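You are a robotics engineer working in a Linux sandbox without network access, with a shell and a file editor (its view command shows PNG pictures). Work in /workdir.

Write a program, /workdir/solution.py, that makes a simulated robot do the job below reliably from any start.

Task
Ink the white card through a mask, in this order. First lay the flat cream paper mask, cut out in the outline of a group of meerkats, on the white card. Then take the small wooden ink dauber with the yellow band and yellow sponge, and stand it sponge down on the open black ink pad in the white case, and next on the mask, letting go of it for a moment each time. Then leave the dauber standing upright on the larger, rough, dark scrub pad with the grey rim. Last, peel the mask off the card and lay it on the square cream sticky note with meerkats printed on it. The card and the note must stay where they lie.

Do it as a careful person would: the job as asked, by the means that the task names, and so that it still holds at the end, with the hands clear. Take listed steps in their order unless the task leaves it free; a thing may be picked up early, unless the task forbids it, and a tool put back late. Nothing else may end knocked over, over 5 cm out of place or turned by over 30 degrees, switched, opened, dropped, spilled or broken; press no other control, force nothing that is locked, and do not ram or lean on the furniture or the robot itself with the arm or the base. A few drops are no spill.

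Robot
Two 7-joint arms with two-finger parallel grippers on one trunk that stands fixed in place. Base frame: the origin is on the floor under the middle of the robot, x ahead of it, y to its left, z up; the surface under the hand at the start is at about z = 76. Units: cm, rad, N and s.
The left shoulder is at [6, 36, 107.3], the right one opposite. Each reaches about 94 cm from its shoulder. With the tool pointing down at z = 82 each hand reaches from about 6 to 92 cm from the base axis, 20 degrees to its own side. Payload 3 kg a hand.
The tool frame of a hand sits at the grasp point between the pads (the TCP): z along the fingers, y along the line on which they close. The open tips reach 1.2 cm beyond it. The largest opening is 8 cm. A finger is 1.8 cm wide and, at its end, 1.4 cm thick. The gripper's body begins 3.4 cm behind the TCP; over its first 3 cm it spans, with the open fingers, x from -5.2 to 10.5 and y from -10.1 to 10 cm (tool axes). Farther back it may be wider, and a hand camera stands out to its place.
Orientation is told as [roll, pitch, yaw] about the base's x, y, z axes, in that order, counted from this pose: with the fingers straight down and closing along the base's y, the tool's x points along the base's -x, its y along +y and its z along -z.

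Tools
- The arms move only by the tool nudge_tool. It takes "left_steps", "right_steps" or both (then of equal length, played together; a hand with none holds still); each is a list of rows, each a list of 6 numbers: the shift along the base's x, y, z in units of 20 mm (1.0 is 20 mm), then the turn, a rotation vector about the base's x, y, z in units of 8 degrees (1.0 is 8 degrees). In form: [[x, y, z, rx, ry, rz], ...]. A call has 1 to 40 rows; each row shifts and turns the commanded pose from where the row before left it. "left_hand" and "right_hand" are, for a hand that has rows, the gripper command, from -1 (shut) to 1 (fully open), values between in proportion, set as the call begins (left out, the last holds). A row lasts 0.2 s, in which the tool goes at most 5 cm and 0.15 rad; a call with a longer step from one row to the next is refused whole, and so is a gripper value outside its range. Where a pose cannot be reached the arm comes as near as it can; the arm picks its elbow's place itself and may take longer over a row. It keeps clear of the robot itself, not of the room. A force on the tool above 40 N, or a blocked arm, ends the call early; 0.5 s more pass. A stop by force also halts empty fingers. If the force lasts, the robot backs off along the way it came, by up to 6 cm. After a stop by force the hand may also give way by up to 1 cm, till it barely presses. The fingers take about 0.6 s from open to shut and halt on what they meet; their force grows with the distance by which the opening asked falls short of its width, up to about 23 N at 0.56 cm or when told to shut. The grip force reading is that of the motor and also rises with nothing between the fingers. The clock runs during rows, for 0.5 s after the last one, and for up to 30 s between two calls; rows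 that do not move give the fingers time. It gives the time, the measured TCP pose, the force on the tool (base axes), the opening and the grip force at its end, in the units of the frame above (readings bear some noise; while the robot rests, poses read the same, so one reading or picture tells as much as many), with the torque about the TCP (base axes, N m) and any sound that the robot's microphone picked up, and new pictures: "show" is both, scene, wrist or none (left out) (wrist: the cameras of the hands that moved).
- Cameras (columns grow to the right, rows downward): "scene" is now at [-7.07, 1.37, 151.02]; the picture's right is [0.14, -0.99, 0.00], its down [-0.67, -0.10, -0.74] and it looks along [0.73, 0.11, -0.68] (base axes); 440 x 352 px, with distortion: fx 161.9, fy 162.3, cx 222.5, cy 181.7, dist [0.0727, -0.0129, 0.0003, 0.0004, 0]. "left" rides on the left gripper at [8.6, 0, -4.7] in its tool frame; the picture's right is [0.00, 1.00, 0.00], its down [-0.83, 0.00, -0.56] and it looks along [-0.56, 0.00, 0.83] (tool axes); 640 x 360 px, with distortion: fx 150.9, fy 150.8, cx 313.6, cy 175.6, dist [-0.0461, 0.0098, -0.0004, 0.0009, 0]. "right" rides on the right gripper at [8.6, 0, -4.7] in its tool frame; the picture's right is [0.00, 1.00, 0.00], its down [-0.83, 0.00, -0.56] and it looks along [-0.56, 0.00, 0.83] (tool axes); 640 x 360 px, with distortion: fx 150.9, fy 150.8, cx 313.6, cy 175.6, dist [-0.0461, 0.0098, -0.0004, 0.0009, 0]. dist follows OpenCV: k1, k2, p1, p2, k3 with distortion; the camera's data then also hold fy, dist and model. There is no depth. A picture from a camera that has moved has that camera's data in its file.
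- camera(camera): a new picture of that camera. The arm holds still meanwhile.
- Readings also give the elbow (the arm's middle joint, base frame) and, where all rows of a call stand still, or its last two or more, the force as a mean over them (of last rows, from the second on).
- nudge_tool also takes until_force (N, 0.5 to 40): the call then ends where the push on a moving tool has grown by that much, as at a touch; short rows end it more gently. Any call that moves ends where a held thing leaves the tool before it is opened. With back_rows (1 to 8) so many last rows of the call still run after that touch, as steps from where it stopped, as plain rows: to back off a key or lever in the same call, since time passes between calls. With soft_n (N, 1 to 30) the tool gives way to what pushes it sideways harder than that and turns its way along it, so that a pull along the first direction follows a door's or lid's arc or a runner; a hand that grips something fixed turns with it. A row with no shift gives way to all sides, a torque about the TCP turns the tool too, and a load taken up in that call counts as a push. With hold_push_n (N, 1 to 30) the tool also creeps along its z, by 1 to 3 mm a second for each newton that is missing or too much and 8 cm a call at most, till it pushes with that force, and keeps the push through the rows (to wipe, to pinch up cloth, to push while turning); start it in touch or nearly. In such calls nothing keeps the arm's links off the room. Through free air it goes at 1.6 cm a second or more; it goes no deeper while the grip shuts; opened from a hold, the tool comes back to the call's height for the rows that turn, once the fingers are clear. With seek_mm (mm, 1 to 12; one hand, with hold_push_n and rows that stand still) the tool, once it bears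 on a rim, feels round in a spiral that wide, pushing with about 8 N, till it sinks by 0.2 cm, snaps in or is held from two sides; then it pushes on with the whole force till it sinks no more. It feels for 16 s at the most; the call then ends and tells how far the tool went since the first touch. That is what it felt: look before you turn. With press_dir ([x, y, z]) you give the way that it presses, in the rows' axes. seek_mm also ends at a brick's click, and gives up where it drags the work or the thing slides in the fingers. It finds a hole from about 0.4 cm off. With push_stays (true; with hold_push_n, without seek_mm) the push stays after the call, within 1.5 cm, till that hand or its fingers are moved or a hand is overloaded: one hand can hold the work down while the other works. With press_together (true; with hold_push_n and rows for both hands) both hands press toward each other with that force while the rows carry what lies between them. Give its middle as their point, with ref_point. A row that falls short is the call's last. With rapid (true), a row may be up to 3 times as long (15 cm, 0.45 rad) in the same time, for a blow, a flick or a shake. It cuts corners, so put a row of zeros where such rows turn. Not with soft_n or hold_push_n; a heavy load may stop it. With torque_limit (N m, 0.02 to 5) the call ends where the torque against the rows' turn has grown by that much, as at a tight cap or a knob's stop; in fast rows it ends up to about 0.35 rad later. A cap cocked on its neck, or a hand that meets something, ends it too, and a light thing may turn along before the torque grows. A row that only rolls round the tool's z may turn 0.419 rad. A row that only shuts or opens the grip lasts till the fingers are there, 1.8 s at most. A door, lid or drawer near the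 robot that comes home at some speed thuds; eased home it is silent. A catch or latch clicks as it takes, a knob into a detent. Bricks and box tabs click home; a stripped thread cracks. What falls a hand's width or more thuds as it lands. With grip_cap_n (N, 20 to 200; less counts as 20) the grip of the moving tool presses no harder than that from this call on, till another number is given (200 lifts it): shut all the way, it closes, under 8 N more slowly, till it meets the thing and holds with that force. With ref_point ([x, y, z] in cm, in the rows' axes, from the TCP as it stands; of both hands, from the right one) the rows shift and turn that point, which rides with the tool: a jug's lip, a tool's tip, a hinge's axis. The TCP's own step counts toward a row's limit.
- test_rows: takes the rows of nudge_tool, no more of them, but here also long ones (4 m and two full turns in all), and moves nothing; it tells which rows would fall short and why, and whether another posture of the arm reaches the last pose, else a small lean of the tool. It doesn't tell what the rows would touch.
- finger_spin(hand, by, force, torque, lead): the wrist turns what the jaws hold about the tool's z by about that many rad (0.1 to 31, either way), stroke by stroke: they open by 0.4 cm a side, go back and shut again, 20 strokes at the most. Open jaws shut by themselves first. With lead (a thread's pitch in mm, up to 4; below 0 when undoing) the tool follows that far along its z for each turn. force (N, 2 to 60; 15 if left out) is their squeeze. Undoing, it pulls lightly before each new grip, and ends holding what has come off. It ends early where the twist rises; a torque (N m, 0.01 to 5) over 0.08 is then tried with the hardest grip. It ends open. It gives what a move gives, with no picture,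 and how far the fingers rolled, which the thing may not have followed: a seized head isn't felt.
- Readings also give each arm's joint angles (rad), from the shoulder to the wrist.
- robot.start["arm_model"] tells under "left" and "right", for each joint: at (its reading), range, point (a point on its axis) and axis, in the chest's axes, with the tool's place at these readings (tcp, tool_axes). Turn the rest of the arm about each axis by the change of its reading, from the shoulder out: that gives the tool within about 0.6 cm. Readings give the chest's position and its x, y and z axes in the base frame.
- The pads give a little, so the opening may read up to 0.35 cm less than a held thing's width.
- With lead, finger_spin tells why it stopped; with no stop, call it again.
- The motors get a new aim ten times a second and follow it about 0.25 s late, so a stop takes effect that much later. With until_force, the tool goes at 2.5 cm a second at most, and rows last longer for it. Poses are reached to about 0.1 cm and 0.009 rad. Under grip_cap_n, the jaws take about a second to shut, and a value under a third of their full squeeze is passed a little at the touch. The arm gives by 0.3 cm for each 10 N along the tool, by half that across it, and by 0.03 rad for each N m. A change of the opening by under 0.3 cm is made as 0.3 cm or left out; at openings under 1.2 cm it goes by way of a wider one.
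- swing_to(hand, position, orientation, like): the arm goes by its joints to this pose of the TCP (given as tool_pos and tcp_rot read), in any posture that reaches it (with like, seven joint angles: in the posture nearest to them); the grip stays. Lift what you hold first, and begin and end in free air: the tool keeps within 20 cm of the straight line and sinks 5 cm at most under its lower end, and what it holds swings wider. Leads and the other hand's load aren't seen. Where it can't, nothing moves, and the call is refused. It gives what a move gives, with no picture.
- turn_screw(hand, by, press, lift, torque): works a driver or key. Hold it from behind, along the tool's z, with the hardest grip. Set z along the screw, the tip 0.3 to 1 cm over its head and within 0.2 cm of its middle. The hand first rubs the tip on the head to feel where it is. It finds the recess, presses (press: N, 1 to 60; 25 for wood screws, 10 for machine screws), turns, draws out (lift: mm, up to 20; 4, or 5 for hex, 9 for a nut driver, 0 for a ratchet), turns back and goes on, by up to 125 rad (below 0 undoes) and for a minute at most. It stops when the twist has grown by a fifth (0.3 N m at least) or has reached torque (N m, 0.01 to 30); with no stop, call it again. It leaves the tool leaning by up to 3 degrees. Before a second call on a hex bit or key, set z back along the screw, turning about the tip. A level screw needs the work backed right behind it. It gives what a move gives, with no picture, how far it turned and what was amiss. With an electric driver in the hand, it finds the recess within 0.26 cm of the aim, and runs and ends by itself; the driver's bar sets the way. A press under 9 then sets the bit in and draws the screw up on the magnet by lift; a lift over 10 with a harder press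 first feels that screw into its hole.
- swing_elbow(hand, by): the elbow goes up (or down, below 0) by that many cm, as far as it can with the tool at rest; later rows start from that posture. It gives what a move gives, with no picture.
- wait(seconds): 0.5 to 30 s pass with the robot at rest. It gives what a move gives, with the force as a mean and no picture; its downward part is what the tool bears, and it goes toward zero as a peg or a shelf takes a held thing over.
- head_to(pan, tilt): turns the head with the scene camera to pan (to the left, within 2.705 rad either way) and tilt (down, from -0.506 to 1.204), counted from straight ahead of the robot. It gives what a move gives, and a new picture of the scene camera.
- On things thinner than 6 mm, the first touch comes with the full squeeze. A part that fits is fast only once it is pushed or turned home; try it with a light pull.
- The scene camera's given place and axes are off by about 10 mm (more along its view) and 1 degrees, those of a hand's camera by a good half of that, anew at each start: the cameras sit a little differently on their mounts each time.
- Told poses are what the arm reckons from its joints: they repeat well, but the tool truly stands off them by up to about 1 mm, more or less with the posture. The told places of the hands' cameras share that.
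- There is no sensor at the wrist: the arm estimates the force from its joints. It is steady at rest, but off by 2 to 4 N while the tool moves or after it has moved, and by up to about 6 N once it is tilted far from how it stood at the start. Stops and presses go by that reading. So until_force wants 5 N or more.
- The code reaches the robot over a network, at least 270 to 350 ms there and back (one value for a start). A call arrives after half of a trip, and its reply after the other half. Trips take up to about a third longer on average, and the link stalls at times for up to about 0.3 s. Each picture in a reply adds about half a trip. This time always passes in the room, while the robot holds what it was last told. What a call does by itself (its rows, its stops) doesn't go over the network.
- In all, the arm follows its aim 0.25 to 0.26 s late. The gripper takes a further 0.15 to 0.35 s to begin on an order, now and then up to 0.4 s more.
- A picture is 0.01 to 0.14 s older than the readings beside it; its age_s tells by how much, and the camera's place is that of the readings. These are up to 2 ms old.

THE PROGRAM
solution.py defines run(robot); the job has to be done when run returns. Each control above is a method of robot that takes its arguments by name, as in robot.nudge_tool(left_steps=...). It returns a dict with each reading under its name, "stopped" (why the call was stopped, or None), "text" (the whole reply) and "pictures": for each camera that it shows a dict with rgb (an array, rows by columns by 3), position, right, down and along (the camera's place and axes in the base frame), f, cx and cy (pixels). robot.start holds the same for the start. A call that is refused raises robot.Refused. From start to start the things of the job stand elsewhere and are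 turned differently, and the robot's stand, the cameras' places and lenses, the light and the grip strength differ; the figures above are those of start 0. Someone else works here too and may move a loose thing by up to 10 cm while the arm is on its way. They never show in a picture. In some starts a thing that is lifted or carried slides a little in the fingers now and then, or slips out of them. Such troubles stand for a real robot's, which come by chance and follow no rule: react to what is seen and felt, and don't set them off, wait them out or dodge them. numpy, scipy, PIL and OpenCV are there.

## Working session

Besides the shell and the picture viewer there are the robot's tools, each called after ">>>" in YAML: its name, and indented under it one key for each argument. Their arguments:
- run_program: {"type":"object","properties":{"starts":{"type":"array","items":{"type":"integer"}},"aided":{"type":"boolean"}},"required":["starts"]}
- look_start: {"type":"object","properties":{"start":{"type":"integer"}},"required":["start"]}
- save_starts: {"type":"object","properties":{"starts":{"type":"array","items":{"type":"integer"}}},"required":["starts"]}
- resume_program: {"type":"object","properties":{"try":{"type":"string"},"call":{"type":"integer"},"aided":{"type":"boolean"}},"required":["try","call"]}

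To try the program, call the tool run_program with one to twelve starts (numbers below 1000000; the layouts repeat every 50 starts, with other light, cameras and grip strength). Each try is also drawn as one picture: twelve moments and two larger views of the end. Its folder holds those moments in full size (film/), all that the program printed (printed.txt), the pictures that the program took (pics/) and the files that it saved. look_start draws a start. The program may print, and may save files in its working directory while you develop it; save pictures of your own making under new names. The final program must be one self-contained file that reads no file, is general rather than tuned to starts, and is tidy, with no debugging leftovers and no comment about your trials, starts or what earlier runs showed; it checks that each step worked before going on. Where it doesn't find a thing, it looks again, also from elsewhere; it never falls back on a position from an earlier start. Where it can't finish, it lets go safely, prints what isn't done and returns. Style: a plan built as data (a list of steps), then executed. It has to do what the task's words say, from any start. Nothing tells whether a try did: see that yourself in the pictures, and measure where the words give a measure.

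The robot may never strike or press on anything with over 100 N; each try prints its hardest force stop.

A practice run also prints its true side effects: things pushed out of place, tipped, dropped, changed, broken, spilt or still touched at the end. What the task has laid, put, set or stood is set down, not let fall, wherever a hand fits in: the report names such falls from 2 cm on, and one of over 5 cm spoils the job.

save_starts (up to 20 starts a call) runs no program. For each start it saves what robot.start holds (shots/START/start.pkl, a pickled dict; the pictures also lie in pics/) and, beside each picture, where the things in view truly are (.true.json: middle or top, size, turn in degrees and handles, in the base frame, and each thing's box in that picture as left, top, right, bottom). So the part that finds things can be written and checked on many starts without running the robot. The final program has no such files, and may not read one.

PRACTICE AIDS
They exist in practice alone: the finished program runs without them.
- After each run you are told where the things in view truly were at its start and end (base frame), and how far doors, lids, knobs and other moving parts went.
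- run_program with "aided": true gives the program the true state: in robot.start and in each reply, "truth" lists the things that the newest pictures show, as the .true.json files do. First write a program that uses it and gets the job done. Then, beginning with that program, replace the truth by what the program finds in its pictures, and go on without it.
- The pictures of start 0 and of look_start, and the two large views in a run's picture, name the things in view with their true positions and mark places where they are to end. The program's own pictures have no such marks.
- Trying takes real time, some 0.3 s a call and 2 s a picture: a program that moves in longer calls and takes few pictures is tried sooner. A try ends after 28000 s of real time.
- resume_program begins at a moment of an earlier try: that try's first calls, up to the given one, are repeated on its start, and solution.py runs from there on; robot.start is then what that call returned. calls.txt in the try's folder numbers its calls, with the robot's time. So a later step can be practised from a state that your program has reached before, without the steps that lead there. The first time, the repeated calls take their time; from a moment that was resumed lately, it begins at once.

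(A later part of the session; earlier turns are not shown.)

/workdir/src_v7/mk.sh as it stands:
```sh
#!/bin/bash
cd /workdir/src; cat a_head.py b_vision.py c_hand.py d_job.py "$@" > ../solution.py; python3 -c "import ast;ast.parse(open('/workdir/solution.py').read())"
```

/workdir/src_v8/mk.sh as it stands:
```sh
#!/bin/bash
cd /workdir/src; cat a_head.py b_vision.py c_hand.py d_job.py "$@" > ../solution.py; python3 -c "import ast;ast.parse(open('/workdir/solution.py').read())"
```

```bash
cd /workdir; cat src/d_job.py
```

```text
# ---------------------------------------------------------------- the job

# Close looks at a thing: how far beyond it, to its side and above it the hand stands, and the
# camera's quarter turns inward.
FLAT_LOOKS = ((3, 0, 7.5, 1), (3, 0, 11.5, 1), (3, 3, 9, 1), (2, -3, 10, 1), (3, 0, 7.5, 1))
DAUBER_LOOKS = ((0, 0, 8.5, 1), (4, 2, 10, 1), (2, 0, 10, 0), (1, -3, 11, 1), (4, 3, 13, 0))
# Where a hand searches: x, y counted outward, z and the quarter turns.
OVERVIEW = ((62, 16, 100, 0), (38, 22, 100, 0), (34, -2, 98, 0), (31, 12, 102, 1), (35, 28, 102, 1),
            (36, 44, 100, 1), (50, 38, 100, 0), (74, 20, 96, 0), (60, -12, 98, 0))
LOW_SWEEP = tuple((x, y, 91, 1) for x in (62, 48, 74) for y in (4, 16, -10, 28))
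SEARCH_SHIFTS = ((0, 0, 0), (5, -6, 0), (-3, -3, 3), (3, 0, 5))     # one for each new search
# Grips on an awkwardly fallen dauber: how far toward its upper end and to its side, the turn in
# degrees from closing across it, and the opening.
AWKWARD_GRIPS = ((1.7, 0, 0, 3.4), (0, 0, 90, 6.6), (-1.7, 0, 0, 3.4),
                 *((0, aside, skew, 6.6) for skew in (90, 70, 110) for aside in (0.6, -0.6)),
                 *((along, aside, 0, 3.4) for along in (1.7, -1.7) for aside in (0.4, -0.4)))
# Tries at the mask: how much of its head has to be turned up, how far a fingertip bites in if it
# isn't, the fingertips' gap above the ground, and the least opening that shows a sound pinch.
MASK_GRIPS = ((0.25, 0.12, 0.17, 0.05), (0.7, 0.2, 0.17, 0.05), (0.7, 0.05, 0.1, 0.05),
              (0.9, 0.3, 0.17, 0.03), (0.9, 0.15, 0.03, 0.0))
LEAN = 0.35                     # toward the camera, as far as that still clears the low things
BACK_LEAN = -0.7                # the other way, for work that is close to the shoulder
HOLDING_LEAN = -0.83            # and as far as the table allows, to keep clear of the other hand


def mask_contrast(z):
    """The cream mask is bluer than the table's wood and less blue than paper."""
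    return 0.2 if z < PAPER - 0.1 else -0.08


class Job:
    def __init__(self, robot):
        self.hand, self.helper = Hand(robot, "right"), Hand(robot, "left")
        self.paper_cameras = ["right", "left"]
        self.grasp = self.view = None
        self.seen, self.misses = {}, collections.Counter()

    def use(self, side):
        """Work with this hand from now on, with the other out of its way."""
        if self.hand.side != side:
            self.hand, self.helper = self.helper, self.hand
        self.helper.park()
        if self.hand.mount is None:
            self.calibrate()

    def calibrate(self):
        """Find the camera's true mount from the fingertips, and the colour of the wood."""
        hand, mounts = self.hand, []
        for x, y, z in ((32, 12, 88), (38, 28, 88), (40, 0, 87), (38, 42, 90)):
            hand.travel(np.array([x, y * hand.outward, z]), facing(0))
            for opening in (8.0, 6.0, 4.0):
                hand.grip(opening)
                view = hand.look()
                mounts += [mount for mount in [find_mount(view)] if mount is not None]
            agreeing = [mount for mount in mounts
                        if np.linalg.norm((mount - np.median(mounts, 0))[:3]) < 0.15]
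            if len(agreeing) >= 3:
                hand.mount = np.mean(agreeing, 0)
                hand.wood = float(np.median(view.layers["yellow"][:130]))
                return
        raise Setback(f"the {hand.side} camera does not show its fingertips clearly")

    # ------------------------------------------------------------ finding things

    def lies_on(self, point, patch, margin):
        """Whether a point is at least `margin` inside a patch, as that was last seen."""
        inside = np.array(patch.size) / 2 - margin
        return patch.name in self.seen and all(abs(self.seen[patch.name].own(point)[:2]) < inside)

    def ground(self, point):
        """The height of what lies under a point."""
        return max((patch.z for patch in PATCHES.values()
                    if self.lies_on(point, patch, np.negative(patch.rim))), default=TABLE)

    def spot(self, name, view, around, radius):
        """The thing's place in this view, if it shows there well enough."""
        if name == MASK:
            places = [find_mask(view, z, mask_contrast(z), around, radius) for z in (TABLE, PAPER)]
            places, enough = [p for p in places if not self.lies_on(p.at, NOTE, 0)], 0.8
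        elif name == DAUBER:
            places, enough = [find_dauber(view, self.hand.wood, self.ground, around, radius)], 0.82
        else:
            places, enough = [find_patch(view, PATCHES[name], around, radius)], 0.47
        return max((p for p in places if p.score >= enough), key=score_of, default=None)

    def inspect(self, name, guess):
        """Look closely where the thing is thought to be, following it if it is near by."""
        hand = self.hand
        looks = list(DAUBER_LOOKS if name == DAUBER else FLAT_LOOKS)
        for _ in range(len(looks) + 2):
            beyond, aside, above, quarters = looks[0]
            stand = Place(guess.at, quarters * hand.yaw).point(beyond, aside * hand.outward, above)
            self.view = hand.look_from(stand, quarters * hand.yaw)
            place = self.spot(name, self.view, guess.at, 14)
            if place is None:
                looks.pop(0)
                if not looks:
                    break
            elif place.distance(guess) < 2.5:
                self.seen[name] = place
                return place
            guess = place or guess
        return None

    def guesses(self, name):
        """Places worth a close look: where the thing was last, then what a search turns up."""
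        hand = self.hand
        if name in self.seen:
            yield self.seen[name]
        for *stand, quarters in LOW_SWEEP if name in PAPERS else OVERVIEW:
            x, y, z = np.add(stand, SEARCH_SHIFTS[self.misses[name] % len(SEARCH_SHIFTS)])
            view = hand.look_from((x, y * hand.outward, z), quarters * hand.yaw)
            place = self.spot(name, view, hand.at, 1.2 * (z - TABLE) + 5)
            if place:
                yield place

    def search(self, name):
        return next(filter(None, (self.inspect(name, guess) for guess in self.guesses(name))), None)

    def search_paper(self, name):
        """White paper can dazzle a camera: the hand that fails at it gives way to the other."""
        worker = self.hand.side
        try:
            for side in tuple(self.paper_cameras):
                self.use(side)
                place = self.search(name)
                if place:
                    return place
                self.paper_cameras.reverse()
            return None
        finally:
            self.use(worker)

    def locate(self, name):
        place = self.search_paper(name) if name in PAPERS else self.search(name)
        if place is None:
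            self.misses[name] += 1
            raise Impasse(f"the {name} is not to be seen")
        return place

    # ------------------------------------------------------------ the dauber

    def in_the_way(self, place):
        """Whether the hand would hit a dauber at this place when it handles the mask."""
        x, y = self.seen[MASK].own(place.at)[:2]
        return -12.5 < x < 15 and -13.5 < y < 11.5

    def spare_spot(self):
        """A bare piece of table near the dauber, within easy reach and out of the way."""
        hand = self.hand
        spots = [Place(np.array([x, y * hand.outward, TABLE]))
                 for x in (32, 38, 44, 50) for y in range(-14, 41, 6)]
        for spot in sorted(spots, key=self.seen[DAUBER].distance):
            cramped = hand.bearing(spot.at)[0] < ROOMY + 3
            if cramped or self.in_the_way(spot) or self.ground(spot.at) > TABLE:
                continue
            view = hand.look_from(Place(spot.at, hand.yaw).point(3, 0, 11.5), hand.yaw)
            values, seen = view.sample("yellow", spot.point(*lattice(3.4, 3.4, 0.2)))
            if seen.all() and np.abs(ndimage.uniform_filter(values, 5) - hand.wood).max() < 0.09:
                return spot
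        raise Setback("there is no free spot for the dauber")

    def back_lean(self, *places):
        """The lean with which the hand can work at all these places."""
        return BACK_LEAN * any(self.hand.bearing(place.at)[0] < CRAMPED for place in places)

    def hold(self, lean, height):
        """Note how the dauber is held: by the hand's lean and height when it is to be put down."""
        self.hand.load, self.grasp = DAUBER, (lean, height)

    def set_down(self, foot, leeway=0.8, turned=0.0):
        """Press the dauber down firmly enough for ink to pass, and let go of it."""
        hand, (lean, height) = self.hand, self.grasp
        hand.arrive(foot + (height + 1.6) * UP, turn(turned) @ hand.stance(foot, lean))
        hand.touch(1.6 + leeway)
        hand.press(10, 16)
        self.leave_dauber(foot)

    def leave_dauber(self, foot):
        hand = self.hand
        hand.play([0.125 * UP] * 2)
        hand.release(hand.opening + 0.8, min(hand.opening + 3.2, 8.0))
        self.seen[DAUBER] = Place(foot)
        hand.move(hand.at - 3.0 * hand.tool[:, 2], pace=1.0)
        hand.rise(foot[2] + 8.5)

    def straddle(self, point, tool, opening, short=1.1):
        """Lower the open fingers round a fallen dauber; tells whether they got down beside it."""
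        hand = self.hand
        if not hand.travel(point + 4.4 * UP, tool, opening):
            return False
        hand.touch(point[2] + 3.6 - TABLE, ease=0.2)
        return hand.at[2] - FINGER_TIP - 0.2 < point[2] + short

    def aim_at(self, dauber, along, aside, skew, opening):
        """The point, the tool and the opening for one of the grips on a fallen dauber."""
        hand, lean = self.hand, self.back_lean(dauber)
        rising = dauber.reversed() if dauber.slope < 0 else dauber
        point = rising.along(along) + rising.point(0, aside) - rising.at
        easy = hand.yaw_of(hand.stance(point, lean))
        tool = facing(wrap(dauber.heading + math.radians(skew), easy, math.pi), lean)
        return point, tool, opening

    def obstruction(self, point, tool, opening):
        """How much of the open fingertips would come down on a pad that rises above the point."""
        x, y = (offsets.ravel() for offsets in lattice(1.2, 0.9, 0.3))
        frame = Place(point, self.hand.yaw_of(tool))
        tips = np.vstack([frame.point(x, y + side * (opening / 2 + 0.7)) for side in (-1, 1)])
        return sum(self.ground(tip) > point[2] + 0.7 for tip in tips)

    def free_dauber(self):
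        """Lay a dauber that has fallen awkwardly on the bare table, pointing a handy way."""
        hand, spot, untried = self.hand, self.spare_spot(), list(AWKWARD_GRIPS)
        for short in (1.1, 1.1, 1.1, 1.1, 3.0, 3.0):
            dauber = self.locate(DAUBER)
            if not dauber.fallen:
                return
            grip = min(untried, key=lambda grip: self.obstruction(*self.aim_at(dauber, *grip)))
            untried.remove(grip)
            point, tool, opening = self.aim_at(dauber, *grip)
            if not self.straddle(point, tool, opening, short):
                continue
            hand.clasp(opening - 0.8)
            if hand.opening > 0.9:
                lean = self.back_lean(dauber)
                self.hold(lean, hand.at[2] - dauber.at[2])
                swing = hand.yaw_of(hand.stance(spot.at, lean)) - hand.yaw_of(tool)
                handy = hand.may_lean(Place(spot.at, dauber.heading + swing))
                self.set_down(spot.at, turned=0.0 if handy else math.pi)
                return
        raise Impasse("the fingers do not get round the dauber")

    def take_fallen_dauber(self, dauber):
        """Grip the band from a lean; the sponge's end, should that be met instead, is thicker."""
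        hand = self.hand
        if abs(dauber.slope) > 0.15 or not hand.may_lean(dauber):
            return False
        for way in (dauber, dauber.reversed()):
            band = way.along(DAUBER_BAND - DAUBER_MIDDLE + 0.25)
            if not self.straddle(band, facing(way.heading + math.pi, LEAN), 3.6):
                break
            hand.clasp(2.6)
            if 1.4 < hand.opening < 1.93:
                self.hold(LEAN - math.pi / 2, DAUBER_BAND + 0.3)
                return True
            hand.grip(3.6)
        return False

    def take_standing_dauber(self, dauber, goal):
        """Grip the waist, where it cannot slide along; a leaning hand has to take the knob."""
        hand, lean = self.hand, self.back_lean(dauber, goal)
        grasp = dauber.along(KNOB_GRIP if lean else WAIST_GRIP)
        hand.arrive(np.append(grasp[:2], dauber.at[2] + 7.0), hand.stance(dauber.at, lean), 5.0)
        hand.grip(5.0)
        hand.feel_toward(grasp)
        height = hand.at[2] - dauber.at[2]
        if height < DAUBER_BAND + 0.2:
            hand.clasp(2.6)
        if not 1.0 < hand.opening < 2.4:
            hand.grip(5.0)
            raise Setback("the fingers missed the dauber")
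        self.hold(lean, height)

    def take_dauber(self, goal):
        """Grip the dauber in such a way that it can be stood at the goal."""
        for _ in range(3):
            dauber = self.locate(DAUBER)
            if not dauber.fallen:
                self.take_standing_dauber(dauber, goal)
            elif not self.take_fallen_dauber(dauber):
                self.free_dauber()
            if self.hand.load:
                return
        raise Setback("the fingers do not get hold of the fallen dauber")

    def stand_dauber(self, target):
        """Stand the dauber on a thing, let go of it and see that it stands there."""
        goal = self.spare_spot() if target == SPARE_SPOT else self.locate(target)
        self.take_dauber(goal)
        if target != SPARE_SPOT:
            goal = self.locate(target)
        foot = self.hand.within_reach(goal.point(*INK_SPOT) if target == MASK else goal.at)
        with self.card_held_down(goal):
            self.set_down(foot, turned=goal.heading if target == MASK else 0.0)
        if not self.stands_on(target):
            raise Setback(f"the dauber does not stand on the {target}")

    def stands_on(self, target):
        """Whether the dauber is seen upright, and well within the mask or pad that it is put on."""
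        dauber = self.locate(DAUBER)
        if dauber.fallen or dauber.slope > 0.2:
            return False
        if target == MASK:
            mask = fit_mask(self.view, mask_contrast(PAPER), self.seen[MASK])
            return mask.score > 0.65 and math.dist(mask.own(dauber.at)[:2], INK_SPOT) < 1.1
        if target in PATCHES:
            self.locate(target)
            return self.lies_on(dauber.at, PATCHES[target], 1.5)
        return True

    def keep_dauber_on(self, pad):
        if not self.stands_on(pad):
            self.stand_dauber(pad)

    # ------------------------------------------------------------ the mask

    @staticmethod
    def across(heading, dip=0.0):
        """The tool with its fingers closing along a heading; `dip` lowers the finger ahead."""
        dipped = Rotation.from_rotvec(dip * turn(heading)[:, 1]).as_matrix()
        return dipped @ facing(heading + math.pi / 2)

    def hover(self, mask):
        """The mask's exact place and its head's reach, from between the open fingers."""
        hand, contrast = self.hand, mask_contrast(mask.at[2])
        hand.move(mask.point(0.75, HEAD_Y, 4.0), self.across(mask.heading), 4.8, pace=1.5)
        view = hand.look()
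        exact = fit_mask(view, contrast, mask)
        if exact.score < 0.8 or exact.distance(mask) > 1.5:
            raise Setback("the mask is not where it was seen")
        self.seen[MASK] = exact
        return exact, head_reach(view, contrast, exact)

    def raise_tab(self, mask, fold):
        """Catch the head's edge with the far fingertip, and sweep it up and back from `fold` on."""
        hand = self.hand
        start = mask.point(HEAD_TIP + 0.4 - hand.opening / 2, HEAD_Y, FINGER_TIP + 0.55)
        hand.move(start, self.across(mask.heading, 0.008), pace=1.0, within=0.15)
        hand.touch(1.5)
        run_up = mask.own(hand.at)[0] + hand.opening / 2 - fold
        sweep = [(-run_up / 4, 0, 0)] * 4 + [(-0.08, 0, 0.05)] * 2 + [(-0.07, 0, 0.07)] * 4
        floor = hand.at[2]
        hand.play(np.array(sweep) @ turn(mask.heading).T)
        hand.play(np.array([(0.15, 0, 0)] * 2 + [(0, 0, 0.5)] * 2) @ turn(mask.heading).T)
        return floor

    def pinch_tab(self, mask, reach, height, least):
        """Pinch the tab by its faces; lets go again if the fingers have only nipped its tip."""
        hand, tool = self.hand, self.across(mask.heading)
        tab = mask.point(reach - 0.1, HEAD_Y)
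        hand.move(np.append(tab[:2], height + 1.0), tool, opening=1.4, pace=1.0)
        hand.grip(1.4)
        hand.move(np.append(tab[:2], height), tool, pace=0.3, within=0.09)
        hand.grip(0.9)
        hand.grip(0.5, 0.0, 0.0, force=20)
        if hand.opening >= least:
            return True
        hand.grip(0.4, 1.4)
        hand.move(hand.at + UP, pace=0.5)
        return False

    def peel(self, mask):
        """Peel the mask back over its base; tells whether it is gone from where it lay."""
        hand = self.hand
        hand.load = MASK
        pull = [(-0.07, 0, 0.1)] * 6 + [(-0.2, 0, 0.27)] * 12 + [(-0.1, 0, 0.3)] * 8
        hand.play(np.array(pull) @ turn(mask.heading).T)
        if fit_mask(hand.look(), mask_contrast(mask.at[2]), mask).score >= 0.75:
            hand.load = None
        return hand.load == MASK

    def room_to_hold(self, mask):
        """Whether the hands keep clear of each other with one at the card's edge, one at a mask."""
        card = self.seen[CARD.name]
        askew = abs(wrap(mask.heading - card.heading))
        return CARD_EDGE[1] - card.own(mask.at)[1] - HAND_HALF_WIDTH * askew > 7.4

    @contextlib.contextmanager
    def card_held_down(self, work):
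        """The card slides at a touch: for work on it, the other hand leans far back and presses
        its edge down with both fingers. That leaves room to work, but none for a close look."""
        if not (self.lies_on(work.at, CARD, 0) and self.room_to_hold(work)):
            yield
            return
        hand, helper, card = self.hand, self.helper, self.seen[CARD.name]
        aside = card.point(-3, 9 * hand.outward, 8.5)
        hand.travel(aside, hand.tool)
        try:
            tool = facing(card.heading - helper.yaw, HOLDING_LEAN)
            helper.arrive(card.point(*CARD_EDGE, 2.5), tool, 6.4)
            helper.touch(1.8, pace=0.06)
            helper.press(10, 8, stays=True)
            yield
        finally:
            try:
                hand.rise(CRUISE - 1)
                hand.move(aside, pace=2.0, within=1.0)
            finally:
                helper.park()

    def take_mask(self):
        hand, mask = self.hand, self.locate(MASK)
        floor = mask.at[2] + FINGER_TIP + 0.05
        with self.card_held_down(mask):
            hand.travel(mask.point(0.75, HEAD_Y, 4.0), self.across(mask.heading), 4.8)
            for tab, bite, gap, least in MASK_GRIPS:
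                mask, reach = self.hover(mask)
                if HEAD_TIP - reach < tab:
                    floor = self.raise_tab(mask, min(HEAD_TIP - bite, reach + 0.08))
                    mask, reach = self.hover(mask)
                if HEAD_TIP - reach < 0.25:
                    continue
                if self.pinch_tab(mask, reach, floor + gap, least) and self.peel(mask):
                    return
        raise Impasse("the mask does not come up")

    def put_mask(self, goal):
        """Set the hanging mask's base down and swing the tab about it to just over the paper."""
        hand = self.hand
        angles, lengths = np.radians(np.linspace(53, 7.5, 13)), np.linspace(3.28, 3.48, 13)
        arc = goal.point(MASK_BASE + lengths * np.cos(angles), HEAD_Y,
                         FINGER_TIP + lengths * np.sin(angles))
        hand.arrive(arc[0] + 1.5 * UP, self.across(goal.heading))
        hand.move(arc[0], pace=0.4, within=0.25)
        hand.play(np.diff(arc, axis=0))
        hand.release(0.4, 1.0, 3.0)
        self.seen[MASK] = goal

    def make_room(self):
        """Stand the dauber aside if it is in the way at the mask."""
        self.locate(MASK)
        if self.in_the_way(self.locate(DAUBER)):
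            self.stand_dauber(SPARE_SPOT)

    def mask_to_card(self):
        self.locate(CARD.name)
        self.take_mask()
        card = self.locate(CARD.name)
        goal = Place(card.point(*CARD_SPOT), card.heading)
        with self.card_held_down(goal):
            self.put_mask(goal)
        if not self.lies_on(self.locate(MASK).at, CARD, 3.0):
            raise Setback("the mask does not lie on the card")

    def ink_mask(self):
        """Take the dauber straight from the ink pad to the mask, which has to lie on the card."""
        self.keep_dauber_on(INK_PAD.name)
        self.locate(CARD.name)
        if not self.lies_on(self.locate(MASK).at, CARD, 2.0):
            self.mask_to_card()
        self.stand_dauber(MASK)

    def mask_to_note(self):
        """The mask is the note's own colour, so it is its blot of ink that shows it there."""
        note = self.locate(NOTE.name)
        bare = shading(self.view, Place(note.point(NOTE_FLAT, 0), note.heading))
        self.locate(CARD.name)
        self.take_mask()
        note = self.locate(NOTE.name)
        goal = Place(note.point(NOTE_FLAT, 0), note.heading)
        self.put_mask(goal)
        self.locate(NOTE.name)
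        if (shading(self.view, goal) - bare).max() < 0.1:
            raise Setback("the mask does not lie on the note")

    def let_go(self):
        """Put back what the hand still holds, or else put it straight down; then raise the hand."""
        hand = self.hand
        if hand.load == MASK:
            self.put_mask(self.seen[MASK])
        elif hand.load == DAUBER:
            try:
                self.set_down(self.seen[DAUBER].at, leeway=3.0)
            except Refusal:
                hand.touch(hand.at[2] - TABLE)
                self.leave_dauber(np.append(hand.at[:2], TABLE))
        hand.rise(CRUISE + 3)


@dataclass(frozen=True)
class Step:
    text: str
    side: str
    action: object
    arguments: tuple = ()
    patience: int = 20


PLAN = [
    Step("make room round the mask", "right", Job.make_room),
    Step("lay the mask on the card", "right", Job.mask_to_card),
    Step("stand the dauber on the ink pad", "right", Job.stand_dauber, (INK_PAD.name,)),
    Step("stand the dauber on the mask", "right", Job.ink_mask),
    Step("leave the dauber on the scrub pad", "left", Job.stand_dauber, (SCRUB_PAD.name,)),
    Step("lay the mask on the sticky note", "right", Job.mask_to_note),
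    Step("see that the dauber still stands", "left", Job.keep_dauber_on, (SCRUB_PAD.name,)),
]


def carry_out(job, step):
    patience = step.patience
    while patience > 0:
        try:
            job.let_go()
            job.use(step.side)
            step.action(job, *step.arguments)
            return True
        except Setback as setback:
            print(f"{step.text}: {setback}")
            patience -= setback.cost
            if isinstance(setback, Slip):
                job.seen[setback.thing] = Place(setback.point)
    with contextlib.suppress(Setback):
        job.let_go()
    return False


def run(robot):
    job = Job(robot)
    for number, step in enumerate(PLAN):
        if not carry_out(job, step):
            print("Not done:", "; ".join(left.text for left in PLAN[number:]))
            break
    for hand in (job.hand, job.helper):
        with contextlib.suppress(Setback):
            hand.park()
```

```bash
cd /workdir; cat src/y_pin2.py; cat src/z_dev.py; cat dev/p2.py
```

```text
def _card():
    c = np.array(_truth['white stamped card']['own_corners']); d = c[0] - c[1]
    return Place(np.append(c[:, :2].mean(0), PAPER), math.atan2(d[1], d[0]) - math.pi / 2), c
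# name: lean, pace (0: creep by hold_push), y, opening
_V = {'A': (-0.83, 0.06, 6.05, 6.4), 'G': (-0.83, 0.02, 6.05, 6.4), 'H': (-0.83, 0, 6.05, 6.4), 'M': (-0.45, 0.06, 5.8, 6.4), 'U': (0.0, 0.06, 5.0, 6.4)}
_N, _REP = 3, 8
def _free(job, h):
    r = job.hand; card = _card()[0]
    h.play([-0.2 * UP] * 4)
    r.arrive(card.point(0, -5, 3.5), facing(card.heading + math.pi / 2), 3.0); r.touch(3.0); r.press(8, 6, stays=True)
    h.play([0.25 * UP] * 6, show='wrist'); L('P freed', f2(_card()[1], 1), f2(h.reply['left_contact_force'], 0))
    r.rise(CRUISE); r.park(); h.look(); L('P after', f2(_card()[1], 1))
    return _card()[1][:, 2].max() - PAPER < 0.2
def run(robot):
    robot = _Robot(robot); job = Job(robot); h = job.helper
    rng = np.random.default_rng(int(robot.start['left_tool_pos'][0] * 100))
    job.hand.park()
    h.look_from((55, 10, 95), 0); card, c0 = _card()
    h.arrive(card.point(0, 6, 2.5), facing(card.heading - h.yaw, HOLDING_LEAN), 6.4)
    t0 = time.time()
    for k in range(_N):
      for name, (lean, pace, y, w) in _V.items():
        low = 1.2 * math.cos(lean) + 0.9 * abs(math.sin(lean)) + 0.1
        card = _card()[0]; h.move(card.point(0, y, 3.0), facing(card.heading - h.yaw, lean), w)
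        for rep in range(_REP):
            card, c0 = _card(); j = rng.normal(0, 1, 3) * (0.15, 0.15, 0.015); tag = ''
            if abs(card.heading) > 0.5: L('P end turned'); return
            try:
                h.move(card.point(j[0], y + j[1], low + 0.4), facing(card.heading + j[2] - h.yaw, lean), w, within=0.15)
                if pace: h.touch(0.75, pace=pace)
                else: h.press(5, 8)
                z0 = h.at[2]; h.press(10, 6)
            except Setback as e: tag = '!40' if 'limit' in str(e) else '!?'; z0 = h.at[2]
            z1, f = h.at[2], h.reply['left_contact_force'][2]
            h.play([0.25 * UP] * 3, show='wrist'); c1 = _card()[1]
            up = c1[:, 2].max() - PAPER
            L('P', name, '%.2f' % np.linalg.norm(c1 - c0, axis=1).max(), '%.2f %.2f %.1f' % (z0, z1, f), 'up%.1f' % up, tag, _n[0], f2(j), '%.0f' % (time.time() - t0))
            if up > 0.3:
                L('P stuck', name, f2(c1, 1))
                if not _free(job, h): return


# ---- development wrapper
import pickle, builtins, time
_log = open('log.txt', 'w'); _truth = {}; _rec = []; _n = [0]
def L(*a): _log.write(' '.join(str(x) for x in a) + '\n'); _log.flush()
def print(*a): L('!!', *a); builtins.print(*a)
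def f2(v, d=2): return '[' + ','.join('%.*f' % (d, x) for x in np.ravel(v)) + ']'
_NM = {'mask': 'flat meerkat mask', 'white card': 'white stamped card', 'sticky note': 'stamped sticky note', 'dauber': 'yellow ink dauber', 'ink pad': 'black ink pad', 'scrub pad': 'stamp scrub pad'}
def TT(name):
    t = _truth.get(_NM[name])
    if not t: return ''
    if 'own_corners' in t: return 'T' + f2(t['centre'], 1) + f2(t['own_corners'], 1) + str(t['top_z'])
    return 'T' + f2(t['centre'], 1) + ' tilt ' + str(t.get('tilt'))
class _Robot:
    def __init__(s, r): s.r = r; s.start = r.start; s.Refused = r.Refused; s.note(r.start)
    def note(s, x):
        t = x.get('truth')
        if t:
            for y in (t.get('things', t) if isinstance(t, dict) else t): _truth[y['name']] = y
    def __getattr__(s, name):
        def call(**kw):
            try: x = getattr(s.r, name)(**kw)
            except s.Refused as e: L('!! REFUSED', name, str(e)[:300]); raise
            _n[0] += 1; s.note(x)
            if name in ('nudge_tool', 'swing_to'):
                h = kw.get('hand') or ('left' if 'left_steps' in kw else 'right')
                L('  .%d t%.0f %s%s' % (_n[0], x['clock'], h[0], len(kw[h + '_steps']) if name == 'nudge_tool' else 'SWING'), f2(x[h + '_tool_pos']), f2(x[h + '_tcp_rot'], 3), 'F' + f2(x[h + '_contact_force'], 0), 'w%.2f g%.0f' % (x[h + '_gripper_width'], x[h + '_gripper_force']), 'q' + f2(x[h + '_joint angles'], 1), 'e' + f2(x[h + '_elbow'], 0), ('STOP ' + x['stopped']) if x['stopped'] else '', ('SOUND ' + str(x['sound'])) if x.get('sound') else '')
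            return x
        return call
def _wrap(cls, name, say):
    f = getattr(cls, name)
    def g(s, *a, **k):
        r = f(s, *a, **k); say(s, a, r); return r
    setattr(cls, name, g)
def _look(s, a, v):
    _rec.append(dict(n=_n[0], cam=s.side, pic=v.picture, tcp=v.tcp, tool=v.tool, w=v.opening, mount=s.mount, wood=s.wood, truth={k: _truth.get(n) for k, n in _NM.items()}))
_wrap(Hand, 'look', _look)
def _P(p): return 'none' if p is None else '%s %.1f s%.2f%s' % (f2(p.at), math.degrees(p.heading), p.score, ' FALLEN' if p.fallen else '')
_wrap(Job, 'spot', lambda s, a, r: L('#%d spot' % _n[0], a[0], _P(r), TT(a[0])[:18] if a[0] != 'dauber' else TT(a[0])))
_wrap(Job, 'hover', lambda s, a, r: L('#%d hover' % _n[0], _P(r[0]), 'reach %.2f' % r[1], TT('mask')))
_wrap(Job, 'calibrate', lambda s, a, r: L('#%d calib' % _n[0], f2(s.hand.mount), 'wood %.2f' % s.hand.wood))
_wrap(Job, 'take_mask', lambda s, a, r: L('#%d took' % _n[0], f2(s.hand.at), 'w%.2f' % s.hand.opening, TT('mask')))
_wrap(Job, 'raise_tab', lambda s, a, r: L('#%d tab' % _n[0], a[1], r))
_wrap(Job, 'pinch_tab', lambda s, a, r: L('#%d pinch' % _n[0], r, 'w%.2f' % s.hand.opening))
_wrap(Job, 'straddle', lambda s, a, r: L('#%d straddle' % _n[0], r, '%.2f' % (s.hand.at[2] - a[0][2])))
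_wrap(Job, 'take_dauber', lambda s, a, r: L('#%d gripped' % _n[0], 'w%.2f' % s.hand.opening))
_sh = []; _shading = shading
def shading(*a): _sh.append(_shading(*a)); return _sh[-1]
_carry = carry_out
def carry_out(job, step):
    L('== %d' % _n[0], step.text); r = _carry(job, step); L('   ', TT('mask'), TT('white card')[:43], TT('dauber'), 'blot %.2f' % ((_sh[-1] - _sh[-2]).max() if len(_sh) > 1 else -1)); return r
_run = run
def run(robot):
    try: _run(_Robot(robot))
    finally: pickle.dump(_rec, open('rec.pkl', 'wb'))
import sys,glob,collections,numpy as np
S=collections.defaultdict(list)
for d in sorted(sum([glob.glob(f'/workdir/runs/{r}_*') for r in sys.argv[1].split(',')],[])):
    for l in open(d+'/log.txt'):
        t=l.split()
        if not t or t[0]!='P': continue
        if len(t[1])>2: print(d[-8:],l.strip()[:130]); continue
        S[t[1]].append((float(t[2]),float(t[3]),float(t[4]),float(t[5]),float(t[6][2:]),'!' in l))
for k,v in S.items():
    v=np.array(v); print(k,len(v),'low',(v[:,1]<np.median(v[:,1])-0.07).sum(),'z%.2f'%np.median(v[:,1]),'stops',int(v[:,5].sum()),'up',(v[:,4]>0.15).sum(),'moves',np.sort(v[v[:,0]>0.25,0]).round(1))
```

```bash
cd /workdir; grep '^P' runs/101_*/log.txt | awk '{print $1,$2,$3,$4,$5,$6,$7,$8,$NF}' | sed -n '1,6p;9,12p;17,20p'; ls runs | tail -8
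python3 - <<'E'
s=open('/workdir/src/y_pin2.py').read()
import re
s=re.sub(r"_V = \{.*\}\n", "_V = {'G': (-0.83, 0.02, 6.05, 6.4), 'H': (-0.83, 0, 6.05, 6.4)}\n", s)
s=s.replace("_N, _REP = 3, 8","_N, _REP = 3, 10")
open('/workdir/src/y_pin2.py','w').write(s)
E
cd src; ./mk.sh z_dev.py y_pin2.py
```

```text
runs/101_start108/log.txt:P A 0.10 77.89 77.87 12.2 up-0.0 10 16
runs/101_start108/log.txt:P A 0.10 77.89 77.87 10.2 up-0.0 14 30
runs/101_start121/log.txt:P A 0.10 77.89 77.86 9.3 up-0.0 10 15
runs/101_start121/log.txt:P A 0.14 77.88 77.86 11.1 up-0.0 14 28
runs/101_start121/log.txt:P A 0.14 77.86 77.85 8.7 up-0.0 18 43
runs/101_start121/log.txt:P A 0.14 77.91 77.89 10.6 up-0.0 22 56
runs/101_start121/log.txt:P A 0.10 77.88 77.86 10.0 up-0.0 34 97
runs/101_start121/log.txt:P A 1.03 77.76 77.85 10.8 up-0.0 38 110
runs/101_start121/log.txt:P G 0.10 77.89 77.88 10.3 up-0.0 43 130
runs/101_start121/log.txt:P G 0.10 77.89 77.87 9.5 up-0.0 47 149
runs/101_start121/log.txt:P G 0.10 77.87 77.85 10.9 up-0.0 67 232
runs/101_start121/log.txt:P G 0.10 77.87 77.87 10.9 up-0.0 71 250
runs/101_start121/log.txt:P H 0.10 77.86 77.85 10.1 up-0.0 76 266
runs/101_start121/log.txt:P H 0.14 77.88 77.86 11.1 up-0.0 80 285
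099_start127
099_start128
100_start121
100_start123
101_start108
101_start121
101_start123
101_start125
```

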